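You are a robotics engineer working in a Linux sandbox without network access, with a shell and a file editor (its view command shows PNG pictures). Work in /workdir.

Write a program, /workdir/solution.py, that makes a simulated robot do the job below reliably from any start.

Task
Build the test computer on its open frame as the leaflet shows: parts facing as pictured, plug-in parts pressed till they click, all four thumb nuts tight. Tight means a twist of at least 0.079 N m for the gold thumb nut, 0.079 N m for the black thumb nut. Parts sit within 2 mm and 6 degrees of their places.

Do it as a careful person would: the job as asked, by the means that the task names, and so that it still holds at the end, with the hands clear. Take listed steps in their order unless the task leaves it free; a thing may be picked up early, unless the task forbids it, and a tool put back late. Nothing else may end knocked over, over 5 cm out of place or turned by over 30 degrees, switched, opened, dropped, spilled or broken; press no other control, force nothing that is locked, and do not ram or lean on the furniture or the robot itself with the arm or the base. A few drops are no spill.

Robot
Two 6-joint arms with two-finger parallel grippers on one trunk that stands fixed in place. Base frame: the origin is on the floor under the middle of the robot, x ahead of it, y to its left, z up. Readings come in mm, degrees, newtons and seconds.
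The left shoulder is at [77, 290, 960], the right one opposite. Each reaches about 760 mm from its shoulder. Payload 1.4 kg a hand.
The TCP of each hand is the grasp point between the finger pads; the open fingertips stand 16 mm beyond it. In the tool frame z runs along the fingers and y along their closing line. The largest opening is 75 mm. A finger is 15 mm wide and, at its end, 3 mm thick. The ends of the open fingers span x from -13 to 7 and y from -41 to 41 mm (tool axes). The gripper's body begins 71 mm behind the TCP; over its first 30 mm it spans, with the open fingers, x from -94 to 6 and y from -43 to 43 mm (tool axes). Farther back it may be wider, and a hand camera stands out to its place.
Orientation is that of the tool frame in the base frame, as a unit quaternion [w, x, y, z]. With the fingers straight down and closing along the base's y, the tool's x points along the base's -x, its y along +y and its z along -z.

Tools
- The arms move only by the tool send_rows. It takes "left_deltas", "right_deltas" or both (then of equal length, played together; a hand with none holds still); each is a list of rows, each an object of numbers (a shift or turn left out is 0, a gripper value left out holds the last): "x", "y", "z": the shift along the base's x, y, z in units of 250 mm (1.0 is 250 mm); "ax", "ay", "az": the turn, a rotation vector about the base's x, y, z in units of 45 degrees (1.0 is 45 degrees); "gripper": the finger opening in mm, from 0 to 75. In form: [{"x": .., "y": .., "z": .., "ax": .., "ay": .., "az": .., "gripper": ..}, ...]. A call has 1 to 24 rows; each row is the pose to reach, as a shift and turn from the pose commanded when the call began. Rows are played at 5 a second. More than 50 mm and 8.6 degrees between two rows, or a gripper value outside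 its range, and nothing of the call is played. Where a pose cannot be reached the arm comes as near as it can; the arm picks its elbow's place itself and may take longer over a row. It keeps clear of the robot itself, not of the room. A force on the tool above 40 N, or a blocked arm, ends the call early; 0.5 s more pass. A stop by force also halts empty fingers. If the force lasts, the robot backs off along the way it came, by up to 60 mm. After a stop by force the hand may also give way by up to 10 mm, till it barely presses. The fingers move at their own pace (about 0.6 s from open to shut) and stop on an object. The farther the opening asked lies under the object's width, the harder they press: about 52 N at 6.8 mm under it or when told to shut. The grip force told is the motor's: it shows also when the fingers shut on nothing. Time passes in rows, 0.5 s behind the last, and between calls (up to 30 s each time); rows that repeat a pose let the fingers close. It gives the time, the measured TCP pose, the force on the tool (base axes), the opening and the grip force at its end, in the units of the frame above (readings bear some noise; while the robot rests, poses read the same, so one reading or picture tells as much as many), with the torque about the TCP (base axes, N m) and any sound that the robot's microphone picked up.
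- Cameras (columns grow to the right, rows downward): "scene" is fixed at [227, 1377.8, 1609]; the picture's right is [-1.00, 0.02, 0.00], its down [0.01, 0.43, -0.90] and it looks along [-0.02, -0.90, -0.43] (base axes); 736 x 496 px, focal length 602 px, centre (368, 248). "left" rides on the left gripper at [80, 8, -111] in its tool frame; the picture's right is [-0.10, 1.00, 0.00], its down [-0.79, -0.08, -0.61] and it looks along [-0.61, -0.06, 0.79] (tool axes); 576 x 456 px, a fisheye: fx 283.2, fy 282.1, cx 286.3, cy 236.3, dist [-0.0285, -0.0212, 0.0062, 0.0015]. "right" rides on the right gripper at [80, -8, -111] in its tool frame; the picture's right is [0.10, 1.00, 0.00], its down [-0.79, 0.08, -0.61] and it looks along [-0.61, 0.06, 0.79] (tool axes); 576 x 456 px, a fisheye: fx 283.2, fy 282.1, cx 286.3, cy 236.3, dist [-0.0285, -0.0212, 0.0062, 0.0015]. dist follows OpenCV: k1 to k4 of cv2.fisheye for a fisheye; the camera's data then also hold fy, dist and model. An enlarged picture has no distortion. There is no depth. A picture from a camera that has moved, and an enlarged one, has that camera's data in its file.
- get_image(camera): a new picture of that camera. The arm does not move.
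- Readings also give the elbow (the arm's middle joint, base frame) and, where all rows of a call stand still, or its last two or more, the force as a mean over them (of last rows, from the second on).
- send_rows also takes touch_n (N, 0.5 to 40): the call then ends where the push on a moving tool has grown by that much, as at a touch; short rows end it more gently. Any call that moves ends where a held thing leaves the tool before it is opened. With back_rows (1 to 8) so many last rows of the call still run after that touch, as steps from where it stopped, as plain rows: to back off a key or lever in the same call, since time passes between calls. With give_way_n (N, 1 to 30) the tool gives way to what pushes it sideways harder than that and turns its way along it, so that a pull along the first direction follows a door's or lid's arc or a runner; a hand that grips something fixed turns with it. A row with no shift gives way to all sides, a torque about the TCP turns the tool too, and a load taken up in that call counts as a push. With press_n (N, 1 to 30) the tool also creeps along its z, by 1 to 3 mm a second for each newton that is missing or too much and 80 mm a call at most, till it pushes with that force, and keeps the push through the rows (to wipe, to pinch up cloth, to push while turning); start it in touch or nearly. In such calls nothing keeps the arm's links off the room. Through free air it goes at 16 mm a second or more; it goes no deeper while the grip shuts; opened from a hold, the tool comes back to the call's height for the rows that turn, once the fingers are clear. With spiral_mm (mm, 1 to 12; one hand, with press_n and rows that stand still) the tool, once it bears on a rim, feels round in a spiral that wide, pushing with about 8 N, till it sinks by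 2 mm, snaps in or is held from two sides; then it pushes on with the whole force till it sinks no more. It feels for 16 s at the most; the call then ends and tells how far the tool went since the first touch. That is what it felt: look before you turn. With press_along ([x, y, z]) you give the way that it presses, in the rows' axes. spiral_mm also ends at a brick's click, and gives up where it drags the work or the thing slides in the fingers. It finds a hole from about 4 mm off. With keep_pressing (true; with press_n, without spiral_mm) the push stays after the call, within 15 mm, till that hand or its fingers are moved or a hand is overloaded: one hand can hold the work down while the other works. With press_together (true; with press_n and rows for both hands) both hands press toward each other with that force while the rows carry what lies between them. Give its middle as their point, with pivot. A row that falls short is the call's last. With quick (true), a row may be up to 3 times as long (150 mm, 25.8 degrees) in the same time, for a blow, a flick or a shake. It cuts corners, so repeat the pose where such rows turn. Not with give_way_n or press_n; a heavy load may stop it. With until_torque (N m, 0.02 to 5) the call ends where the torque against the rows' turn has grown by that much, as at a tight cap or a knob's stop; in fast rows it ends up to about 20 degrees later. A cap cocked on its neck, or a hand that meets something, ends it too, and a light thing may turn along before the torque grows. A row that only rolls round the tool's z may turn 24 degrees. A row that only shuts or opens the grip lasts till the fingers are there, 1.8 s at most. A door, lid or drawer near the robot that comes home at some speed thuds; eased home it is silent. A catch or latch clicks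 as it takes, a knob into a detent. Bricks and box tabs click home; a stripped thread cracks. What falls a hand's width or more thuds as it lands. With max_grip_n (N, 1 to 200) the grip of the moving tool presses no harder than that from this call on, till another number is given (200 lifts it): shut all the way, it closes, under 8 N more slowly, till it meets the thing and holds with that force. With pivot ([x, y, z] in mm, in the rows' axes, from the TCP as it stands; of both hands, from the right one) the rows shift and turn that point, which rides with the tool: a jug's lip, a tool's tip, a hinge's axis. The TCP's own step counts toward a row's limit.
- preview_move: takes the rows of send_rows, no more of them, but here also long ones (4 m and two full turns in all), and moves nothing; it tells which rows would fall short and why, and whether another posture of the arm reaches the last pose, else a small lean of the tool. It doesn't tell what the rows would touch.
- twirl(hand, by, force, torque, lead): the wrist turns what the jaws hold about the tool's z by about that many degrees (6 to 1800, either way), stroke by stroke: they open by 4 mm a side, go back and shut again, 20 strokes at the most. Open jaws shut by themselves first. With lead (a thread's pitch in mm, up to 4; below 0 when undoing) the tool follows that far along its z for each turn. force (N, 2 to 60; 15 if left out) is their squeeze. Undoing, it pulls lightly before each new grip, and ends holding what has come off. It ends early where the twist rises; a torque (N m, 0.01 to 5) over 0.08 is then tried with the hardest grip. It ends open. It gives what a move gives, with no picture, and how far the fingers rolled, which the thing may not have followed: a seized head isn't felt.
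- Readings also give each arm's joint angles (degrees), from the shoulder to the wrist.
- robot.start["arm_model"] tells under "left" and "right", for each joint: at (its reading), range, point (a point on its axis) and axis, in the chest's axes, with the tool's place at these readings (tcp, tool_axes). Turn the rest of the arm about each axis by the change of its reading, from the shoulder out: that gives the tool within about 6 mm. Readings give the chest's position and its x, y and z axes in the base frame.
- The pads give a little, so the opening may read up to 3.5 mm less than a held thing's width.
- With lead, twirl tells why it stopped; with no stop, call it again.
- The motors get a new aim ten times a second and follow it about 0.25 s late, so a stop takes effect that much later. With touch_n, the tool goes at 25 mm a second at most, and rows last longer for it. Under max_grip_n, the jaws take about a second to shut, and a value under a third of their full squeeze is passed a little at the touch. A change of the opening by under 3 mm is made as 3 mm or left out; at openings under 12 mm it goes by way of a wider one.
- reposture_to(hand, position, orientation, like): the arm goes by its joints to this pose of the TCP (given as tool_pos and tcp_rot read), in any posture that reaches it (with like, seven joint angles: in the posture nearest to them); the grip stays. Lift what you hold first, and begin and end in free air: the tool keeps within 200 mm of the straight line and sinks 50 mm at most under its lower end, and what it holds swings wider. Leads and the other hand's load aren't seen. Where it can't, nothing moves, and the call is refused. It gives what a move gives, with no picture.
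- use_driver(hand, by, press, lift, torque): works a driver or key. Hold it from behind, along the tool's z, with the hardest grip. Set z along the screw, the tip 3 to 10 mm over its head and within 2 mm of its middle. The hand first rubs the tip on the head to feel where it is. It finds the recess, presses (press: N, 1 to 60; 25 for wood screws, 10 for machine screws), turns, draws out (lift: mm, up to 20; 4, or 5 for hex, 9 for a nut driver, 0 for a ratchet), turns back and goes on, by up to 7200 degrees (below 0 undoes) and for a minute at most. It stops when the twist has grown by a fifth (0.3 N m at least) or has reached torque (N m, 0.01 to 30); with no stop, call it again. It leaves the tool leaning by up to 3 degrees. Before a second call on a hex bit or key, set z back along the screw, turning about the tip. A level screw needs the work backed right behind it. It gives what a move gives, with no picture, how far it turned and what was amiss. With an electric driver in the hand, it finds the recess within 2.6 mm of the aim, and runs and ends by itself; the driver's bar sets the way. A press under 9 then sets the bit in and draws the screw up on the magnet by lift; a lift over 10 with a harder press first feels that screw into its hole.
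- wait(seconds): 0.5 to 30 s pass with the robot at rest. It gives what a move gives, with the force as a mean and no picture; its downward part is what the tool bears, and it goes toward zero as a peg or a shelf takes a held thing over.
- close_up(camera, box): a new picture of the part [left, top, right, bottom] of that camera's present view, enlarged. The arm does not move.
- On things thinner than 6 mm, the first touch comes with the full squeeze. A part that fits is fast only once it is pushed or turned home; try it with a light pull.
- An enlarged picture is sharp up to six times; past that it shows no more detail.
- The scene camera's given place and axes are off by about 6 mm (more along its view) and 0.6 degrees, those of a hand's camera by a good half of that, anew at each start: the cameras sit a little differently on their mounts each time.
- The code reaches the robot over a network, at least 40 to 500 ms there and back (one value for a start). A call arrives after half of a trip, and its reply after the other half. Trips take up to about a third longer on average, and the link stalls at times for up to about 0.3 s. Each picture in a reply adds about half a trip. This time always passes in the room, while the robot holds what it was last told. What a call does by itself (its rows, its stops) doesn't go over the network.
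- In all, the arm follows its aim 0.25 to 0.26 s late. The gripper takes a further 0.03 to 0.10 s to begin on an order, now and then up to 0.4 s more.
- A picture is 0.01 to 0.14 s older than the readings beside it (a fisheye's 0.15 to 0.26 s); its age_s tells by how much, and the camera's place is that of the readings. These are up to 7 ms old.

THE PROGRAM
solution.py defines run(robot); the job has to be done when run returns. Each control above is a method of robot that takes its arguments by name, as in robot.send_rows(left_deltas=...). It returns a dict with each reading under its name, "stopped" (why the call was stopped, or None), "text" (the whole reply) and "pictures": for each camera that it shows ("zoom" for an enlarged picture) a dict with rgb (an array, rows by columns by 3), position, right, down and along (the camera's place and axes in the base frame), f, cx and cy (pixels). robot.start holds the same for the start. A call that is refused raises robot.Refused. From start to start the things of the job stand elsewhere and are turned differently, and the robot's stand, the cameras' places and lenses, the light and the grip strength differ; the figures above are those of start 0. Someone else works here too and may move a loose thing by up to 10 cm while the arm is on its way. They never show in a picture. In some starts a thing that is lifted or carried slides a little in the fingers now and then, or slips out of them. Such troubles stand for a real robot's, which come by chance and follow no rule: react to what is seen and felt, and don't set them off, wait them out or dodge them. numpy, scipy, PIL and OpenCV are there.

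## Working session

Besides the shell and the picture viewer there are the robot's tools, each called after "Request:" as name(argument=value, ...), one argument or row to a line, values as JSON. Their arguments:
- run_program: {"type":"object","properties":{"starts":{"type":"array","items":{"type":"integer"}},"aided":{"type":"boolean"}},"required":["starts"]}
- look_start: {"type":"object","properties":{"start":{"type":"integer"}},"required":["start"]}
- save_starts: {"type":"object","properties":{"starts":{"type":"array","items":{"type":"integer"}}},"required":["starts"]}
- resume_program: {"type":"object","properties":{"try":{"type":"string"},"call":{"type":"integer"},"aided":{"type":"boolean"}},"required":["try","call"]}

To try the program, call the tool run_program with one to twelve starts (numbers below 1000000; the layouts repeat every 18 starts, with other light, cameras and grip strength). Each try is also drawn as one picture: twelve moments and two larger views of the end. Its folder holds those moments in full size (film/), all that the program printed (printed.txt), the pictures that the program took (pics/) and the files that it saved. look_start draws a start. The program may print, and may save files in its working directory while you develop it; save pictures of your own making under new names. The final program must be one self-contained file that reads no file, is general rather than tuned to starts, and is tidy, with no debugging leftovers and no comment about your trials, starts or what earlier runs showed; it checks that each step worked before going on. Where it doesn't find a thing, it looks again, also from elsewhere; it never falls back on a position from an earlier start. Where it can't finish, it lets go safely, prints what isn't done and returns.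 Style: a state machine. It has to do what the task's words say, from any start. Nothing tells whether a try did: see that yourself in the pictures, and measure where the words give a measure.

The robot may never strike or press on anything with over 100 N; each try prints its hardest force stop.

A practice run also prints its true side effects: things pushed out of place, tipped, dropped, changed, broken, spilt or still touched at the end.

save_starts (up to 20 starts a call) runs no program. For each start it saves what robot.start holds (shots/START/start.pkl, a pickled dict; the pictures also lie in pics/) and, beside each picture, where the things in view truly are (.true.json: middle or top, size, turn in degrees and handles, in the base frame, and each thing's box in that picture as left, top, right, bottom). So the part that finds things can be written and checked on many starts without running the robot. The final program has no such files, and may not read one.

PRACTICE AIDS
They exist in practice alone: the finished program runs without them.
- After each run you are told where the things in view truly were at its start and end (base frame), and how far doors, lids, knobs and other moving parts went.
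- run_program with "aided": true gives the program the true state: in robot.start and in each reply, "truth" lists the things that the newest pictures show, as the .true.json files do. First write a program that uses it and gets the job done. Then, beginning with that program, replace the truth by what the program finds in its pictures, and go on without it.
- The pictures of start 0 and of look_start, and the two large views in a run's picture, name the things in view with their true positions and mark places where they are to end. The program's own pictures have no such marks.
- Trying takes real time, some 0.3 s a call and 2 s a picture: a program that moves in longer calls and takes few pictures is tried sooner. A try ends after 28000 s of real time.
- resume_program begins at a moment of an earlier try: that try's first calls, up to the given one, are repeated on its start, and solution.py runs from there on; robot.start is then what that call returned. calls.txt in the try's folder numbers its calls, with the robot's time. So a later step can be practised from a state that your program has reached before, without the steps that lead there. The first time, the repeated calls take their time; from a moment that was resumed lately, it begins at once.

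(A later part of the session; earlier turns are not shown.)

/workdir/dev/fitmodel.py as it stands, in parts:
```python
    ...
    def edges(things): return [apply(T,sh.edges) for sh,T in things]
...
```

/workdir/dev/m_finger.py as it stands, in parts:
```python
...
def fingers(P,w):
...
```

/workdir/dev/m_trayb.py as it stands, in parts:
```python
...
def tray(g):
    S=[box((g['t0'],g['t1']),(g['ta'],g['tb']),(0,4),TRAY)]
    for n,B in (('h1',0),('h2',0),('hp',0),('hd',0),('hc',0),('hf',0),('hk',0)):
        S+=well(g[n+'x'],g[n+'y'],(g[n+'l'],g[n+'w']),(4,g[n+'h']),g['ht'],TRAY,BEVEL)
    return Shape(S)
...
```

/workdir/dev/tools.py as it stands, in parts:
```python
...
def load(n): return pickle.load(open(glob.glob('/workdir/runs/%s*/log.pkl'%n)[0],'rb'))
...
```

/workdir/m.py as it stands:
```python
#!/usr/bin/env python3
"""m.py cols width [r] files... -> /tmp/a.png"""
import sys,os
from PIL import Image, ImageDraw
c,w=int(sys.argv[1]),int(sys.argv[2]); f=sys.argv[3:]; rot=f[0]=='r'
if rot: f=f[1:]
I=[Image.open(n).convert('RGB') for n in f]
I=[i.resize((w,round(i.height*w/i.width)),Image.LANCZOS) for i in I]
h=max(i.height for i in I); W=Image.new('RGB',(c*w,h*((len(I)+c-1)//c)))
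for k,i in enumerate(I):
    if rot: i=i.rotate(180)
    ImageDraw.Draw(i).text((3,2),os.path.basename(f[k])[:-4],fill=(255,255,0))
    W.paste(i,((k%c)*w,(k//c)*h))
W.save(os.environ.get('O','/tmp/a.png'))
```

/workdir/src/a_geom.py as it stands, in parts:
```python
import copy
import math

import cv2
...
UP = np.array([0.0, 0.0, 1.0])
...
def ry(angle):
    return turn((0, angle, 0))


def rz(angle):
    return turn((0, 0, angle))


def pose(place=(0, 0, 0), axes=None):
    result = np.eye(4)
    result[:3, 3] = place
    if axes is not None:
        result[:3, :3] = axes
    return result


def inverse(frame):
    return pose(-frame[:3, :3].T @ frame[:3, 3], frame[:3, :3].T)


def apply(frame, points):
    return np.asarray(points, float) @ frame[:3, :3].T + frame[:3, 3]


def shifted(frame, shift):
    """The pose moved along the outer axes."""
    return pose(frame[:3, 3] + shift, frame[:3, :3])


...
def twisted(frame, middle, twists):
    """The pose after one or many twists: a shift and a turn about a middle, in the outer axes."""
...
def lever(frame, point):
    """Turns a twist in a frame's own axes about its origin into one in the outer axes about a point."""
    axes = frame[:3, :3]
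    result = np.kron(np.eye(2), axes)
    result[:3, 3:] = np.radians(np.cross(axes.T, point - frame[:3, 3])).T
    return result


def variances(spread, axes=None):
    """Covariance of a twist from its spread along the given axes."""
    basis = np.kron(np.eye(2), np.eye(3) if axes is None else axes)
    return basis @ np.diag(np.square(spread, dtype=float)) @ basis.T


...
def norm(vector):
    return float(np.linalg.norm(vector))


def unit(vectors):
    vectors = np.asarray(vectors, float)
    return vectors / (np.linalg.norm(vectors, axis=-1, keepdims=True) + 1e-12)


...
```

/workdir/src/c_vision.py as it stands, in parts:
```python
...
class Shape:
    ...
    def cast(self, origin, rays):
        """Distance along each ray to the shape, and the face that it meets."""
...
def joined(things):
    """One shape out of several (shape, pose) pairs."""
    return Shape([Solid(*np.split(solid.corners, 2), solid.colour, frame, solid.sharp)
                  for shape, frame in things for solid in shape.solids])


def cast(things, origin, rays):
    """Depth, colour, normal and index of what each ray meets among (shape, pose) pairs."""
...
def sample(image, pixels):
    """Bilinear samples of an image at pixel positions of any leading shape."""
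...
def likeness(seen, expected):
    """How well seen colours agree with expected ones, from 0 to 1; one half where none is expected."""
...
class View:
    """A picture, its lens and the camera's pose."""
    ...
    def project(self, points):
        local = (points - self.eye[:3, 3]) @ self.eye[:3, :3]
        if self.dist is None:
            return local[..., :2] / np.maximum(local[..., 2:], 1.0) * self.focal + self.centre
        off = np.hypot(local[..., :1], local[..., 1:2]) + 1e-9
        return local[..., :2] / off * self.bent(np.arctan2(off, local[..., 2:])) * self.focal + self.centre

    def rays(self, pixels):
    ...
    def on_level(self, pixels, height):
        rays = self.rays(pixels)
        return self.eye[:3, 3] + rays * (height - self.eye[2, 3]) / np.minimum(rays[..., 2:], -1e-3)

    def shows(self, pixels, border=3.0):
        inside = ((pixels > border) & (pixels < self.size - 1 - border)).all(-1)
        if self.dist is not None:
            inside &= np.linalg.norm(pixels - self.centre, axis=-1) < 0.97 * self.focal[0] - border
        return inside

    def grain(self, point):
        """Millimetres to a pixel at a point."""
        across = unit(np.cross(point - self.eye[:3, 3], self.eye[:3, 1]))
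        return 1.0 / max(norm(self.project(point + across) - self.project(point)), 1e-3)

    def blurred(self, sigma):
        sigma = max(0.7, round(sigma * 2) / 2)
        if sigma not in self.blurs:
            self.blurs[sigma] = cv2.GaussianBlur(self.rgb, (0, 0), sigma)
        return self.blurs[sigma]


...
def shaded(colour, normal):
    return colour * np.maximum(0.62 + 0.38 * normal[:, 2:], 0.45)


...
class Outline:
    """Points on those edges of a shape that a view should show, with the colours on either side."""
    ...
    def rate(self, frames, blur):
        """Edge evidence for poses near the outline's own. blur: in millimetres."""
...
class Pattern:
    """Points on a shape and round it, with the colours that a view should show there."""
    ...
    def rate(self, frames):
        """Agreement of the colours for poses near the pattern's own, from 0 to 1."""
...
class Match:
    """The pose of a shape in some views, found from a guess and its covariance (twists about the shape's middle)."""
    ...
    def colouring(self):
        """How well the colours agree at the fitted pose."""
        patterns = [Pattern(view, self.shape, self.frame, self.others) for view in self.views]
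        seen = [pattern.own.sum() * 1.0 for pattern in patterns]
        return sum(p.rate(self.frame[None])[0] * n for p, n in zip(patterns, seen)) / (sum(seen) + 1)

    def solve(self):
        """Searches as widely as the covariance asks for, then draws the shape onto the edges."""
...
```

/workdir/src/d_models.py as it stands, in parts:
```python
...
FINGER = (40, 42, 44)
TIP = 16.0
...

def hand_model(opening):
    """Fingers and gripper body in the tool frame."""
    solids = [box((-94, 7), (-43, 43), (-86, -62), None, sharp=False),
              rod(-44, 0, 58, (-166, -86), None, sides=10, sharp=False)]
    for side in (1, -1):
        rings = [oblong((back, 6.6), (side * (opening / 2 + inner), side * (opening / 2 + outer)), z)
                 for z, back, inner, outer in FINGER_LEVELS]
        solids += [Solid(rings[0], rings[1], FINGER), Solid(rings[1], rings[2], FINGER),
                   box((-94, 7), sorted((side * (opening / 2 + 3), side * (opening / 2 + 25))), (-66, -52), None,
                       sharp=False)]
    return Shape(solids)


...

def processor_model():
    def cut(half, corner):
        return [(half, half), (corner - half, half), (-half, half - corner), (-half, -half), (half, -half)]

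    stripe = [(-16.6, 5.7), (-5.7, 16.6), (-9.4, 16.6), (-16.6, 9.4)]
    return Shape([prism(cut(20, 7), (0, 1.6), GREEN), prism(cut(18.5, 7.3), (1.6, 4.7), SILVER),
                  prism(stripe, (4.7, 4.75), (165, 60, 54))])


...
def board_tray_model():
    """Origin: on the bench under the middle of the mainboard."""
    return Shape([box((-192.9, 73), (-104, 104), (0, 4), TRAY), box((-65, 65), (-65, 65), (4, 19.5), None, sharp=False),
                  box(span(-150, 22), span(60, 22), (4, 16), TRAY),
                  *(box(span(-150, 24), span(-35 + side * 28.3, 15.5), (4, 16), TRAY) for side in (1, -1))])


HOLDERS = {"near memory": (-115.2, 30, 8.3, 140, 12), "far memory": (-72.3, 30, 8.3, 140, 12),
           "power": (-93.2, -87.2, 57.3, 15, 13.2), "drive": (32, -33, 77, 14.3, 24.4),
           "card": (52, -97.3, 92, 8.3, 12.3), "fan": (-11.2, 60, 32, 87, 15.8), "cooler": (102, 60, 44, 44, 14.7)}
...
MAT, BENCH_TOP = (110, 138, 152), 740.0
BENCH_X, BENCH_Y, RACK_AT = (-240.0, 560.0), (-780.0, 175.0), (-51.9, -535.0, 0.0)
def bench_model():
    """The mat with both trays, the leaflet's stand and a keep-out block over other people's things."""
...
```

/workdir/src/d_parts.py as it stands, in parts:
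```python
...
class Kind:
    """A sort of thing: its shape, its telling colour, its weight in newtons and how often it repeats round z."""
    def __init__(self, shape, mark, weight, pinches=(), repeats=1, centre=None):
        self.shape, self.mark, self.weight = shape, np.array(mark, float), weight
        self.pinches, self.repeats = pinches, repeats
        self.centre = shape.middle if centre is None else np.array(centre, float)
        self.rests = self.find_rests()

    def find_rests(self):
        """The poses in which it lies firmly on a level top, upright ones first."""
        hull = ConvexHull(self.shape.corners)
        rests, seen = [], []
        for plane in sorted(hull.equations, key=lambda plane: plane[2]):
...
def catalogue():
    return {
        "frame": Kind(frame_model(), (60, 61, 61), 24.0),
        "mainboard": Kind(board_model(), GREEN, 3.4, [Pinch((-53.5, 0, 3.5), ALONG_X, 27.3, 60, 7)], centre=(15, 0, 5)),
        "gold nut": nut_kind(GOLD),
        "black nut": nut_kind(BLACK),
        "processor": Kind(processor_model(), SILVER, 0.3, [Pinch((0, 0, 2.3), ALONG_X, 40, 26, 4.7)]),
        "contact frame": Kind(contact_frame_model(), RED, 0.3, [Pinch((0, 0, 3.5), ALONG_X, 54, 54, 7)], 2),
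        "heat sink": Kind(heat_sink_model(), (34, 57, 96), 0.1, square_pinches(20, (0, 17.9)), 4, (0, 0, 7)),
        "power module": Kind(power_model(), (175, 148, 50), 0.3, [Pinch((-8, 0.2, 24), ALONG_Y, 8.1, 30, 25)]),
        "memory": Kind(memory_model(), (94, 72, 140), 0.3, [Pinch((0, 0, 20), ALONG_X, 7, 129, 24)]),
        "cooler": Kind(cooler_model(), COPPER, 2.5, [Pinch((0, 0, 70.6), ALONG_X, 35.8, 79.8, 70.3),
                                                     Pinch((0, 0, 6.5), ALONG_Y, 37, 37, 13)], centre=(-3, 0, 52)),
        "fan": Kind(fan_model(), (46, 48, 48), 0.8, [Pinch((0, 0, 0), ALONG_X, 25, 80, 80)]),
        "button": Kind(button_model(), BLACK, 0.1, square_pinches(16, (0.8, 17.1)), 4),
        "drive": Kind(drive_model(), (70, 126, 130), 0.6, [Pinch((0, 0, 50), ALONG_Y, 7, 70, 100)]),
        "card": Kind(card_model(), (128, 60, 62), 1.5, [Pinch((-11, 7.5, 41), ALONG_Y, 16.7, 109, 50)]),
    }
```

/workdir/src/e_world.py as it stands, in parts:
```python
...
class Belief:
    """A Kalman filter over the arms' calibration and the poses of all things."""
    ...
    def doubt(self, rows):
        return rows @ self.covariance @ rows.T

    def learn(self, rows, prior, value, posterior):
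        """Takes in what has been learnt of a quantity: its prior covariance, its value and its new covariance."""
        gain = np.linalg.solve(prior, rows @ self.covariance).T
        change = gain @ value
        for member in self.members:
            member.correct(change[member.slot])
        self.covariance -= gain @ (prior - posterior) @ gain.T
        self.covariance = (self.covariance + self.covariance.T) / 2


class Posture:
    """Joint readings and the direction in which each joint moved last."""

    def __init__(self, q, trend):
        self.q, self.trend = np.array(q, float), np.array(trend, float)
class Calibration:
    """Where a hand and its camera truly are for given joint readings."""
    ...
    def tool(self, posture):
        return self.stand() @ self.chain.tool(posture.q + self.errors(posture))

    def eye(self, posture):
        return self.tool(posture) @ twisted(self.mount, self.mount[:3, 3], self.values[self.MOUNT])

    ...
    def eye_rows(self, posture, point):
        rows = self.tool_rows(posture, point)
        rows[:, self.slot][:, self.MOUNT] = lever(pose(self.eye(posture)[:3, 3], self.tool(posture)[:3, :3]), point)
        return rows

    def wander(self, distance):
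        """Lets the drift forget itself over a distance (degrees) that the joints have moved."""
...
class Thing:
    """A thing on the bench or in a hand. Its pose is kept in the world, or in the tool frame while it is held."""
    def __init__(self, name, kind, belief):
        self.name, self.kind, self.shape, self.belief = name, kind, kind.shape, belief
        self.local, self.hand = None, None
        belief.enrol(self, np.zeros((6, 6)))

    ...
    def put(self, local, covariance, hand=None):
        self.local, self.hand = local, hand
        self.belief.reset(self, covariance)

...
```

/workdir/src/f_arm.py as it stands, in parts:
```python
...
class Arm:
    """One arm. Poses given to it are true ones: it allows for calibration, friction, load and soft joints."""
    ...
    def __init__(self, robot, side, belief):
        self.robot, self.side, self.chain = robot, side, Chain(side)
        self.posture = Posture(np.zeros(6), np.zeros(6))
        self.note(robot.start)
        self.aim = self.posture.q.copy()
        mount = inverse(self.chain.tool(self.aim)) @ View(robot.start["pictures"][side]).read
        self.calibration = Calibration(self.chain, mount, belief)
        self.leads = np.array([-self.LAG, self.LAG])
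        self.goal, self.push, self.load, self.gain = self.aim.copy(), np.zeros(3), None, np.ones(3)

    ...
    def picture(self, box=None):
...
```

```bash
cd /workdir && python3 - <<'E'
s=open('src/e_world.py').read()
s=s.replace('''        self.covariance = (self.covariance + self.covariance.T) / 2
''','''        self.covariance = (self.covariance + self.covariance.T) / 2

    def tie(self, rows, covariance):
        """Takes in that a quantity is as expected, to within a covariance."""
        prior = self.doubt(rows) + covariance
        self.learn(rows, prior, np.zeros(len(rows)), np.zeros_like(prior))
''')
s=s.replace('''        self.local, self.hand = None, None
''','''        self.local, self.hand, self.seen = None, None, False
''')
open('src/e_world.py','w').write(s)
E
cat > src/g_sight.py <<'E'


# --------------------------------------------------------------------- scene

def in_holder(name, height=5.0, axes=None):
    return pose(np.add(RACK_AT, (*HOLDERS[name][:2], height)), axes)


STORED = [("mainboard", pose((0, 0, 21.6)), (1.5, 1.5, 0.3, 0.3, 0.3, 1.0)),
          ("processor", pose((-150, 60, 16)), (4, 4, 0.3, 0.5, 0.5, 7)),
          ("contact frame", pose((-150, -35, 16)), (8, 5, 1.5, 1, 8, 3)),
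          ("memory", in_holder("near memory", 4, ry(3.4)), (0.5, 0.5, 0.5, 0.4, 3, 0.4)),
          ("memory", in_holder("far memory", 4, ry(-3.4)), (0.5, 0.5, 0.5, 0.4, 3, 0.4)),
          ("power module", in_holder("power", 4), (0.5, 0.5, 0.5, 2, 0.5, 0.7)),
          ("drive", in_holder("drive", 4), (0.5, 1.0, 0.5, 2, 0.5, 0.7)),
          ("card", in_holder("card", 4), (0.5, 1.0, 0.5, 3, 0.5, 0.5)),
          ("cooler", in_holder("cooler", 4), (1, 1, 0.5, 1, 1, 1)),
          ("fan", in_holder("fan", 44), (1, 1, 0.5, 1, 2, 1))]
LOOSE = ["frame", "heat sink", "gold nut", "gold nut", "button", "black nut", "black nut"]
LYING, TILTED = np.array([1.0, 1.0, 0.3, 0.5, 0.5, 1.0]), np.array([1.0, 1.0, 4.0, 8.0, 8.0, 1.0])


class Scene:
    """The bench and all that is on it, kept up to date from the hands' pictures."""

    def __init__(self, robot):
        self.belief = Belief()
        self.arms = [Arm(robot, side, self.belief) for side in ("left", "right")]
        common = np.zeros((6, len(self.belief.covariance)))
        for arm in self.arms:
            common[:, arm.calibration.slot][:, Calibration.STAND] = lever(pose((500, 0, BENCH_TOP)), arm.chain.base).T
        self.belief.covariance += common.T @ variances((40, 40, 8, 0.7, 0.7, 2.5)) @ common
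        self.kinds = catalogue()
        self.bench = Thing("bench", Kind(bench_model(), MAT, 0.0), self.belief)
        self.fingers = Thing("fingers", Kind(hand_model(75.0), FINGER, 0.0), self.belief)
        self.things = [Thing(name, self.kinds[name], self.belief) for name in [entry[0] for entry in STORED] + LOOSE]
        self.computer = self.named("frame")[0]

    def named(self, name):
        return [thing for thing in self.things if thing.name == name]

    def placed(self):
        return [thing for thing in self.things if thing.local is not None]

    def scenery(self, *without):
        """Shapes and poses of all that a camera may see."""
        known = [(thing.shape, thing.pose) for thing in [self.bench, *self.placed()]
                 if thing.local is not None and thing not in without]
        return known + [(hand_shape(round(arm.opening, 1)), arm.tool) for arm in self.arms if self.fingers not in without]

    # ---- measuring

    def match(self, arm, view, thing):
        """Fits a thing to a picture, as widely as the doubt about it asks."""
        view.eye = arm.eye
        middle, radius = thing.middle, min(thing.shape.radius, 150.0)
        rows = thing.rows(middle) - arm.calibration.eye_rows(arm.posture, middle)
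        sight = middle - view.eye[:3, 3]
        noise = variances([0.08] * 3 + [math.degrees(0.08 / radius)] * 3)
        noise[:3, :3] += np.outer(sight, sight) * (0.07 / radius) ** 2
        match = Match([view], thing.shape, thing.pose, self.belief.doubt(rows) + noise, self.scenery(thing)).solve()
        match.rows, match.colours = rows, match.colouring()
        match.quality = math.sqrt(match.support * match.colours) * (match.count >= 8)
        return match

    def adopt(self, match):
        self.belief.learn(match.rows, match.prior, match.twist, match.covariance)

    def measure(self, arm, view, thing, least=0.42):
        match = self.match(arm, view, thing)
        good = match.quality >= least and match.surprise < 7.0
        trace("measure", thing.name, match, good, view, self)
        if good:
            self.adopt(match)
            view.eye, thing.seen = arm.eye, True
        return good

    def exposure(self, view, thing):
        """The share of a thing that is in a picture and not hidden."""
        points = apply(thing.pose, thing.shape.edges.mean(1)[::len(thing.shape.edges) // 60 + 1])
        reach = np.linalg.norm(points - view.eye[:3, 3], axis=1)
        depth = cast(self.scenery(thing), view.eye[:3, 3], unit(points - view.eye[:3, 3]))[0]
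        return np.mean(view.shows(view.project(points)) & (depth > reach - 5))

    def zoom(self, arm, points, margin=10.0):
        """An enlarged picture of some points and their surroundings."""
        lens = arm.lens
        lens.eye = arm.eye
        pixels = lens.project(np.asarray(points))
        low, high = pixels.min(0), pixels.max(0)
        half = min(max((high - low).max() / 2 + margin / lens.grain(np.mean(points, axis=0)), 48.0), 200.0)
        middle = np.clip((low + high) / 2, half + 1, lens.size - half - 1)
        return arm.picture([*(middle - half), *(middle + half)])

    # ---- getting to know the cameras and the bench

    def calibrate(self, arm):
        """Learns from the fingers how the camera sits, and from the mat how it tints."""
        view = arm.picture()
        pixels = np.stack(np.meshgrid(*(np.arange(0, size, 4) for size in view.size)), -1).reshape(-1, 2)
        colours = sample(view.rgb, pixels[view.rays(pixels)[:, 2] < -0.5])
        mat = colours[likeness(colours, np.array(MAT, float)) > 0.5]
        if len(mat) > 200:
            arm.gain = arm.gain * MAT / np.median(mat, axis=0)
        self.fingers.shape = hand_shape(round(arm.opening, 1))
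        self.fingers.put(pose(), np.zeros((6, 6)), arm)
        tips = [(x, y * (arm.opening / 2 + 10), z) for x, z in ((7, TIP), (-30, -20)) for y in (-1, 1)]
        return self.measure(arm, self.zoom(arm, apply(arm.tool, tips)), self.fingers, 0.3)

    def find_bench(self, arm, view):
        """Finds the bench by way of the mainboard on its tray."""
        name, stored, _ = STORED[0]
        bare = self.bench.shape
        self.bench.shape = joined([(bare, pose()), (self.kinds[name].shape, stored)])
        for pixel in self.spots(view, self.kinds[name], None):
            point, before = view.on_level(pixel, BENCH_TOP + stored[2, 3]), self.belief.covariance.copy()
            self.bench.put(pose(point - stored[:3, 3]), np.zeros((6, 6)))
            self.belief.tie(view.eye[:3, :2].T @ arm.calibration.eye_rows(arm.posture, point)[:3], np.eye(2) * 12.0 ** 2)
            if self.measure(arm, view, self.bench):
                break
            self.bench.local, self.belief.covariance = None, before
        self.bench.shape = bare
        if self.bench.local is not None:
            for thing, (_, stored, spread) in zip(self.things, STORED):
                thing.put(self.bench.pose @ stored, variances(spread))
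        return self.bench.local is not None

    # ---- finding things

    def ground(self, view):
        """For a grid of pixels: the colours expected, and where nothing new can be made out."""
        grid = np.stack(np.meshgrid(*(np.arange(0, size, 2) for size in view.size)), -1)
        x, y, _ = np.moveaxis(apply(inverse(self.bench.pose), view.on_level(grid, BENCH_TOP + 20)), -1, 0)
        inside = (x > BENCH_X[0] - 60) & (x < 330) & (y > BENCH_Y[0]) & (y < BENCH_Y[1] + 30) & view.shows(grid)
        expected = np.full((*inside.shape, 3), np.nan)
        _, colour, normal, _ = cast(self.scenery(), view.eye[:3, 3], view.rays(grid[inside]))
        expected[inside] = shaded(colour, normal)
        return expected

    def spots(self, view, kind, expected):
        """Pixels where a patch of the kind's colour shows that nothing known accounts for."""
        seen = view.blurred(0.7)[::2, ::2]
        like = likeness(seen, kind.mark)
        mask = like > 0.4
        if expected is not None:
            known = np.isnan(expected[..., 0]) | (likeness(np.nan_to_num(expected), kind.mark) > 0.4)
            mask &= (like > likeness(seen, expected)) & (cv2.erode(known.astype(np.uint8), np.ones((1, 1))) == 0)
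        size = 1 + 2 * (kind.shape.radius > 40)
        mask = cv2.morphologyEx(mask.astype(np.uint8), cv2.MORPH_OPEN, np.ones((2, 2) if size == 1 else (size, size)))
        mask = cv2.morphologyEx(mask, cv2.MORPH_CLOSE, np.ones((size, size)))
        _, _, stats, centres = cv2.connectedComponentsWithStats(mask)
        found = []
        for cells, pixel in zip(stats[1:, cv2.CC_STAT_AREA], 2 * centres[1:]):
            area = cells * (2 * view.grain(view.on_level(pixel, BENCH_TOP + 10))) ** 2
            if 0.1 * kind.patch < area < 6 * kind.shape.radius ** 2 and view.rays(pixel)[2] < -0.25:
                found.append((abs(math.log(area / kind.patch)), pixel))
        return [pixel for _, pixel in sorted(found, key=lambda entry: entry[0])[:4]]

    def support(self, point):
        """Height of what lies under a point."""
        fixed = [(thing.shape, thing.pose) for thing in (self.bench, self.computer) if thing.local is not None]
        offsets = np.array([(0, 0, 0), (4, 0, 0), (-4, 0, 0), (0, 4, 0), (0, -4, 0)])
        drops = [cast(fixed, np.r_[point[:2], BENCH_TOP + 300] + offset, -UP[None])[0][0] for offset in offsets]
        return BENCH_TOP + 300 - min(np.median(drops), 300.0)

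    def guesses(self, view, thing, ray):
        """Rated resting poses that put the thing's coloured patch on a ray, best first."""
        kind, origin, others = thing.kind, view.eye[:3, 3], self.scenery(thing)
        random = np.random.default_rng(0)
        jitter = random.normal(size=(48, 6)) * (*[0.1 * kind.shape.radius + 0.5] * 2, 0, 0, 0, 8)
        rated = []
        for rank, rest in enumerate(kind.rests):
            height = apply(rest, kind.mark_at)[2]
            floor = self.support(origin + ray * (BENCH_TOP + height - origin[2]) / ray[2])
            point = origin + ray * (floor + height - origin[2]) / ray[2]
            for yaw in range(0, 360 // kind.repeats if abs(rest[2, 2]) > 0.99 else 360, 30):
                frame = pose(axes=rz(yaw)) @ rest
                frame = shifted(frame, point - apply(frame, kind.mark_at))
                frames = twisted(frame, apply(frame, kind.shape.middle), jitter)
                scores = Pattern(view, kind.shape, frame, others).rate(frames)
                rated.append((scores.max() * (1.0 if rank == 0 else 0.96), frames[scores.argmax()]))
        return sorted(rated, key=lambda entry: -entry[0])

    def try_pose(self, arm, view, thing, frame, spread):
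        """Fits a thing from a guess that was read off this picture. Gives the fit and the belief that goes with it."""
        before = self.belief.covariance.copy()
        thing.put(frame, variances(spread * (80, 80, 1, 1, 1, 10)))
        rows = thing.rows(thing.middle) - arm.calibration.eye_rows(arm.posture, thing.middle)
        across = np.linalg.svd((thing.middle - view.eye[:3, 3])[None])[2][1:]
        self.belief.tie(across @ rows[:3], np.eye(2) * (0.06 * thing.shape.radius + 0.6) ** 2)
        match = self.match(arm, view, thing)
        match.belief, self.belief.covariance, thing.local = self.belief.covariance, before, None
        return match

    def identify(self, arm, view, thing, pixel):
        """Looks whether a coloured patch is the thing, and how it lies."""
        ray = view.rays(pixel)
        guesses = self.guesses(view, thing, ray)
        if guesses[0][0] < 0.25:
            return False
        if thing.shape.radius < 60 * view.grain(guesses[0][1][:3, 3]):
            view = self.zoom(arm, apply(guesses[0][1], thing.shape.corners), 0.5 * thing.shape.radius)
            guesses = self.guesses(view, thing, ray)
        spreads = [TILTED] if 30 < thing.shape.radius < 120 else [LYING]
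        best = max((self.try_pose(arm, view, thing, frame, spread) for _, frame in guesses[:5] for spread in spreads),
                   key=lambda match: match.quality)
        good = best.quality >= 0.55
        trace("identify", thing.name, best, good, view, self)
        if good:
            self.belief.covariance, thing.local, thing.hand, thing.seen = best.belief, best.guess, None, True
            self.adopt(best)
        return good

    def review(self, arm, view):
        """Checks the things in a wide picture, and gives up those that are plainly gone."""
        for thing in self.placed():
            if thing.hand is None and self.exposure(view, thing) > 0.6 and view.grain(thing.middle) < 0.16 * thing.shape.radius:
                jitter = np.random.default_rng(0).multivariate_normal(np.zeros(6), self.belief.doubt(thing.rows(thing.middle)), 40)
                jitter[:, :2] += np.random.default_rng(1).normal(size=(40, 2)) * 1.5
                score = Pattern(view, thing.shape, thing.pose, self.scenery(thing)).rate(twisted(thing.pose, thing.middle, jitter)).max()
                trace("review", thing.name, score)
                if score < 0.3:
                    thing.local, thing.seen = None, False

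    def scan(self, arm):
        """Takes a wide picture, checks what is known against it and looks in it for what is missing."""
        view = arm.picture()
        if self.bench.local is None:
            if not self.find_bench(arm, view):
                return
        elif not self.measure(arm, view, self.bench):
            return
        self.review(arm, view)
        expected = None
        for thing in sorted(self.things, key=lambda thing: -thing.shape.radius):
            if thing.local is None:
                expected = self.ground(view) if expected is None else expected
                if any(self.identify(arm, view, thing, pixel) for pixel in self.spots(view, thing.kind, expected)):
                    expected, view.eye = None, arm.eye
E
python3 - <<'E'
s=open('/workdir/src/d_parts.py').read()
s=s.replace('''        self.rests = self.find_rests()
''','''        self.rests = self.find_rests()
        marked = [solid for solid in shape.solids if np.abs(solid.colour - self.mark).max() < 25]
        largest = max(marked, key=lambda solid: ConvexHull(solid.corners).area)
        self.mark_at = largest.corners.mean(0) if len(marked) < 4 else shape.middle
        self.patch = min(sum(ConvexHull(solid.corners).area for solid in marked) / 4, 1.5 * shape.radius ** 2)
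''')
open('/workdir/src/d_parts.py','w').write(s)
s=open('/workdir/src/d_models.py').read()
s=s.replace('''def hand_model(opening):''','''@functools.lru_cache(maxsize=64)
def hand_shape(opening):''')
open('/workdir/src/d_models.py','w').write(s)
s=open('/workdir/src/g_sight.py').read()
s=s.replace('hand_model(','hand_shape(')
open('/workdir/src/g_sight.py','w').write(s)
s=open('/workdir/src/a_geom.py').read()
s=s.replace('import copy\n','import copy\nimport functools\n')
open('/workdir/src/a_geom.py','w').write(s)
s=open('/workdir/src/f_arm.py').read()
s=s.replace('''        mount = inverse(self.chain.tool(self.aim)) @ View(robot.start["pictures"][side]).read
        self.calibration = Calibration(self.chain, mount, belief)''','''        self.lens = View(robot.start["pictures"][side])
        self.calibration = Calibration(self.chain, inverse(self.chain.tool(self.aim)) @ self.lens.read, belief)''')
open('/workdir/src/f_arm.py','w').write(s)
E
cat > dev/trace.py <<'E'
import pickle, time, os
np.set_printoptions(linewidth=200,suppress=True,precision=2)
TR={'n':0,'save':True,'dir':'.','quiet':False}
def overlay(view,things,others=(),most=1500):
    im=np.ascontiguousarray(np.clip(view.rgb,0,255).astype(np.uint8))
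    for k,(sh,T) in enumerate(things):
        o=Outline(view,sh,T,others,most)
        for p,w in zip(view.project(apply(T,o.points)),o.weight):
            cv2.circle(im,(int(round(p[0]*8)),int(round(p[1]*8))),6,(255,0,255) if w==1 else (255,255,0) if w>.5 else (0,255,255),-1,cv2.LINE_AA,3)
    return im
def trace(what,*a):
    if what in('measure','identify'):
        name,m,good,view,scene=a; TR['n']+=1
        if not TR['quiet']: print('%03d %s %-13s %s q%.2f s%.2f c%.2f n%d su%.1f tw%s @%s'%(TR['n'],what[:4],name,'ok ' if good else 'BAD',m.quality,m.support,m.colours,m.count,m.surprise,m.twist.round(1),m.frame[:3,3].round(1)))
        if TR['save']:
            im=overlay(view,[(m.shape,m.frame)],m.others)[::-1,::-1].copy()
            cv2.putText(im,'%d %s %.2f'%(TR['n'],name,m.quality),(4,18),0,.6,(0,255,0) if good else (255,0,0),2)
            cv2.imwrite(os.path.join(TR['dir'],'m%03d.jpg'%TR['n']),im[...,::-1],[cv2.IMWRITE_JPEG_QUALITY,88])
    elif not TR['quiet']: print(what,*[np.round(x,2) if isinstance(x,(np.ndarray,float)) else x for x in a])
E
cat > lib.py <<'E'
import glob,os
for f in sorted(glob.glob('/workdir/src/*.py'))+['/workdir/dev/tools.py','/workdir/dev/trace.py']: exec(compile(open(f).read(),f,'exec'))
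if os.path.exists('/tmp/a.png'): os.remove('/tmp/a.png')
E
cat > dev/fake.py <<'E'
exec(open('/workdir/lib.py').read())
import shutil
class Fake:
    "replays a survey log; zooms are resampled from the fisheye picture"
    def __init__(s,n): s.start,s.L=load(n); s.e=None
    def get_image(s,camera): return {'pictures':{camera:s.e['pic']}}
    def close_up(s,camera,box):
        if s.e['zoom'] and box[2]-box[0]>150: return {'pictures':{'zoom':s.e['zoom'][0]}}
        p=s.e['pic']; v=View(p); v.eye=np.eye(4)
        c=v.rays(np.array([box[:2],box[2:],(box[0],box[3]),(box[2],box[1])])); c=c[:,:2]/c[:,2:]
        lo,hi=c.min(0),c.max(0); N=200; f=N/(hi-lo).max(); cc=N/2-f*(lo+hi)/2
        g=np.stack(np.meshgrid(np.arange(N),np.arange(N)),-1); r=np.concatenate([(g+.5-cc)/f,np.ones((N,N,1))],-1)
        z={k:p[k] for k in('position','right','down','along')}; z.update(rgb=sample(p['rgb'],v.project(r*100)),f=f,cx=cc[0],cy=cc[1])
        return {'pictures':{'zoom':z}}
def survey(n):
    R=Fake(n); S=Scene(R)
    for e in R.L:
        R.e=e; A=S.arms[e['side']=='right']; A.calibration.wander(40)
        if e['tag']=='s0':
            if A is S.arms[0]: S.arms[1].posture.q=R.L[4]['q']
            S.calibrate(A)
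        S.scan(A)
        if e['tag']=='s3': A.posture.q=R.L[0 if A is S.arms[0] else 4]['q']
    return S
if __name__=='__main__':
    shutil.rmtree('/tmp/m',True); os.mkdir('/tmp/m'); TR['dir']='/tmp/m'
    t=time.time(); S=survey(sys.argv[1]); print(time.time()-t)
    for t in S.things: print(t.name,None if t.local is None else (t.middle-S.bench.pose[:3,3]).round(1),t.seen)
E
python3 dev/fake.py 020_start0 2>&1 | cut -c1-170
```

```text
001 meas fingers       ok  q0.48 s0.73 c0.32 n328 su1.9 tw[ 2.  -0.2 -4.5  0.3  0.   0.3] @[400.4 428.6 996.7]
002 meas bench         BAD q0.25 s0.15 c0.40 n311 su3.3 tw[ 59.6  29.3 -46.8   0.7   4.7   3.7] @[ 543.7 -157.6  716.9]
003 meas bench         BAD q0.22 s0.18 c0.27 n453 su2.0 tw[36.9 28.1 36.4 -2.3  1.4  3.4] @[ 555.8 -210.4  752.8]
004 meas bench         BAD q0.34 s0.32 c0.36 n352 su2.6 tw[-23.1  29.6 -41.4   3.    4.3   0.4] @[598.2 362.7 748.4]
005 meas bench         ok  q0.47 s0.45 c0.48 n401 su2.6 tw[ 5.9 -1.8 14.8 -0.9 -0.9 -2.2] @[576.1 367.5 741.4]
review mainboard 0.64
review processor 0.66
review contact frame 0.39
review memory 0.63
review memory 0.6
review power module 0.49
review drive 0.75
review fan 0.26
006 iden frame         ok  q0.76 s0.75 c0.76 n497 su1.3 tw[ -0.2 -10.1  -0.1  -0.3  -0.5   0.9] @[493.3 122.2 739.9]
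007 iden fan           ok  q0.65 s0.75 c0.57 n76 su1.2 tw[-1.3  1.4 -1.7  3.4 -0.3 -8. ] @[ 405.9 -332.7  751.8]
008 iden heat sink     ok  q0.61 s0.52 c0.72 n145 su1.0 tw[ 1.  -0.2  0.4 -0.2  0.2 -6.6] @[350.5  82.3 750.4]
009 iden button        BAD q0.33 s0.28 c0.37 n54 su3.4 tw[  2.4   3.4  -0.1   0.    0.1 -21.7] @[ 409.9 -111.1  765. ]
010 iden button        ok  q0.57 s0.65 c0.50 n76 su3.8 tw[ 0.7 -2.2 -5.2  0.1 -1.  27.5] @[334.8  -1.4 742.8]
011 iden gold nut      BAD q0.43 s0.47 c0.38 n38 su0.9 tw[ 0.2  0.9  0.4  0.  -0.4 -3.2] @[344.5 -74.5 747.2]
012 iden gold nut      BAD q0.44 s0.50 c0.38 n24 su2.1 tw[-0.3 -1.7  2.4 -0.1  0.5 14.3] @[339.5 204.1 757.4]
013 iden gold nut      BAD q0.43 s0.47 c0.38 n38 su0.9 tw[ 0.2  0.9  0.4  0.  -0.4 -3.2] @[344.5 -74.6 747.2]
014 iden gold nut      BAD q0.44 s0.51 c0.38 n24 su2.1 tw[-0.3 -1.7  2.4 -0.1  0.5 14.1] @[339.5 204.1 757.4]
015 iden black nut     BAD q0.49 s0.68 c0.36 n22 su2.2 tw[-1.6  0.2 -1.9  0.2 -0.3 12.3] @[371.8 -30.6 753.1]
016 iden black nut     BAD q0.41 s0.48 c0.35 n17 su1.2 tw[ 1.6  0.5 -0.5  0.1  0.  -7.3] @[461.1 360.6 750.3]
017 iden black nut     BAD q0.33 s0.45 c0.24 n25 su2.2 tw[  3.3  -2.1   0.4   0.3  -0.  -10.1] @[ 709.  -132.9  747. ]
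018 iden black nut     BAD q0.35 s0.27 c0.45 n26 su2.5 tw[ 3.1  0.9 -0.3  0.  -0.1 -7.2] @[ 418.4 -116.9  750.5]
019 iden black nut     BAD q0.52 s0.73 c0.36 n18 su2.1 tw[-1.7  0.3 -1.1  0.1 -0.  13.5] @[371.7 -30.5 753.9]
020 iden black nut     BAD q0.41 s0.48 c0.35 n17 su1.4 tw[ 1.5 -0.4  0.   0.   0.  -8. ] @[462.7 346.1 750.7]
021 iden black nut     BAD q0.33 s0.45 c0.24 n25 su2.2 tw[  3.3  -2.    0.3   0.3  -0.  -10.2] @[ 708.9 -132.8  747. ]
022 iden black nut     BAD q0.35 s0.27 c0.45 n26 su2.5 tw[ 3.1  0.7 -0.2  0.  -0.1 -8.2] @[ 418.4 -117.2  750.5]
023 meas fingers       ok  q0.66 s0.80 c0.55 n432 su1.5 tw[-0.1  2.   4.5 -0.1 -0.   0.1] @[ 401.4 -444.4 1007. ]
024 meas bench         ok  q0.51 s0.57 c0.46 n206 su1.9 tw[39.7 -5.9 10.7 -0.2 -4.1 -0.8] @[599.2 361.3 737.1]
review memory 0.62
review memory 0.58
review power module 0.5
review drive 0.51
review card 0.56
review cooler 0.11
review fan 0.51
review frame 0.75
025 iden cooler        ok  q0.66 s0.69 c0.63 n174 su4.0 tw[ -4.3 -25.   -1.   -2.3  -0.3   6. ] @[ 658.7 -142.4  804.1]
026 iden gold nut      BAD q0.42 s0.69 c0.26 n17 su2.4 tw[ 1.3 -3.2  0.   0.   0.1 -1.9] @[ 388.4 -239.   750.7]
027 iden gold nut      BAD q0.50 s0.74 c0.33 n26 su3.1 tw[-0.7 -5.8  0.  -0.   0.   7.9] @[339.7 -66.9 746.7]
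028 iden gold nut      BAD q0.42 s0.69 c0.26 n17 su2.4 tw[ 1.3 -3.2 -0.   0.   0.1 -2.1] @[ 388.4 -239.   750.7]
029 iden gold nut      BAD q0.50 s0.74 c0.33 n26 su3.1 tw[-0.7 -5.7  0.  -0.   0.   8.2] @[339.7 -66.8 746.8]
030 iden black nut     BAD q0.19 s0.09 c0.39 n25 su2.1 tw[2.7 1.6 0.1 0.  0.1 2.9] @[ 398.2 -137.4  750.9]
031 iden black nut     ok  q0.58 s0.81 c0.41 n12 su1.3 tw[-1.1  0.7 -0.1 -0.  -0.2  8.3] @[422.5 -89.7 758.7]
032 iden black nut     BAD q0.19 s0.09 c0.39 n25 su2.1 tw[2.7 1.6 0.1 0.  0.1 3. ] @[ 398.2 -137.3  750.9]
033 iden black nut     BAD q0.44 s0.55 c0.36 n8 su1.4 tw[-1.7 -2.1  0.3 -0.   0.   2.2] @[ 364.7 -101.3  759. ]
034 iden black nut     BAD q0.45 s0.39 c0.52 n28 su1.2 tw[ -0.4  -0.3  -0.1   0.3   0.1 -11.2] @[ 406.2 -269.3  750.7]
035 iden black nut     BAD q0.39 s0.33 c0.46 n17 su3.7 tw[ 3.6  5.2 -0.1 -0.1 -0.  12.7] @[ 408.  -112.1  750.6]
036 meas bench         ok  q0.64 s0.69 c0.61 n226 su5.1 tw[ 0.8  8.5  8.  -0.2  0.1 -0.4] @[545.9 374.8 746. ]
review drive 0.64
review card 0.66
review cooler 0.69
037 iden black nut     ok  q0.70 s0.70 c0.70 n16 su4.2 tw[-0.5 -5.9 -0.2  0.   0.   6.9] @[ 431.8 -289.1  750.5]
038 meas bench         ok  q0.68 s0.66 c0.69 n315 su2.1 tw[ 0.6  1.7  2.3  0.6 -0.2 -0.4] @[546.4 369.7 749.5]
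review mainboard 0.6
review processor 0.62
review contact frame 0.43
review drive 0.58
review card 0.6
review cooler 0.64
review frame 0.77
review black nut 0.22
039 iden black nut     BAD q0.49 s0.60 c0.40 n28 su3.2 tw[ -1.6  -5.2  -1.2  -0.    0.1 -10.1] @[538.9 266.9 765. ]
040 iden black nut     BAD q0.38 s0.47 c0.30 n26 su2.8 tw[ -3.1  -2.7   0.3  -0.   -0.  -17.2] @[491.1 297.  751.1]
041 iden black nut     BAD q0.45 s0.49 c0.42 n9 su3.9 tw[ 4.7 -0.8  0.4  0.   0.1 14.5] @[485.1 385.6 766.6]
042 meas bench         ok  q0.64 s0.59 c0.69 n286 su1.4 tw[-2.9 -1.3 -2.5  0.1  0.2 -0.3] @[540.8 365.3 739.4]
review processor 0.61
review contact frame 0.42
review memory 0.74
review memory 0.68
review power module 0.61
review drive 0.56
review card 0.62
review fan 0.52
review frame 0.75
review heat sink 0.59
review button 0.44
review black nut 0.59
043 iden gold nut      BAD q0.46 s0.51 c0.42 n49 su1.7 tw[ 0.3 -1.1 -1.9  0.2 -0.1 -4.2] @[339.7 -69.4 744.8]
044 iden gold nut      BAD q0.46 s0.51 c0.42 n49 su1.7 tw[ 0.4 -1.3 -1.7  0.2 -0.1 -4.6] @[339.9 -69.6 745.1]
045 iden black nut     BAD q0.32 s0.24 c0.44 n14 su1.9 tw[-0.6 -2.4 -0.2  0.1 -0.   6.8] @[ 411.9 -282.2  750.6]
046 iden black nut     BAD q0.48 s0.63 c0.36 n44 su3.4 tw[-1.7 -2.8 -0.2 -0.1  0.4 25.2] @[363.5 -35.2 746.5]
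047 iden black nut     ok  q0.59 s0.68 c0.51 n13 su4.4 tw[-2.6 -5.2 -0.  -0.   0.   5.1] @[ 379.2 -283.1  750.7]
28.03561520576477
mainboard [ 0.2  0.  34.9] False
processor [-150.    60.    18.4] False
contact frame [-150.   -35.    19.5] False
memory [-166.1 -505.    20.6] False
memory [-125.2 -505.    20.6] False
power module [-145.1 -621.9   22.9] False
drive [ -20. -568.   54.] False
card [  -0.3 -624.7   42.7] False
cooler [ 158.3 -515.    26.4] True
fan [-134.6 -699.5   12. ] True
frame [ -47.9 -244.5   16.3] True
heat sink [-198.7 -288.4   10.1] True
gold nut None False
gold nut None False
button [-206.7 -356.6    7.9] True
black nut [-162.7 -656.2   10.7] True
black nut [-101.3 -656.5   10.7] True
```

```bash
cd /workdir && ./m.py 3 640 /tmp/m/m001.jpg /tmp/m/m004.jpg /tmp/m/m005.jpg /tmp/m/m024.jpg /tmp/m/m036.jpg /tmp/m/m042.jpg
```

```text
(no output)
```

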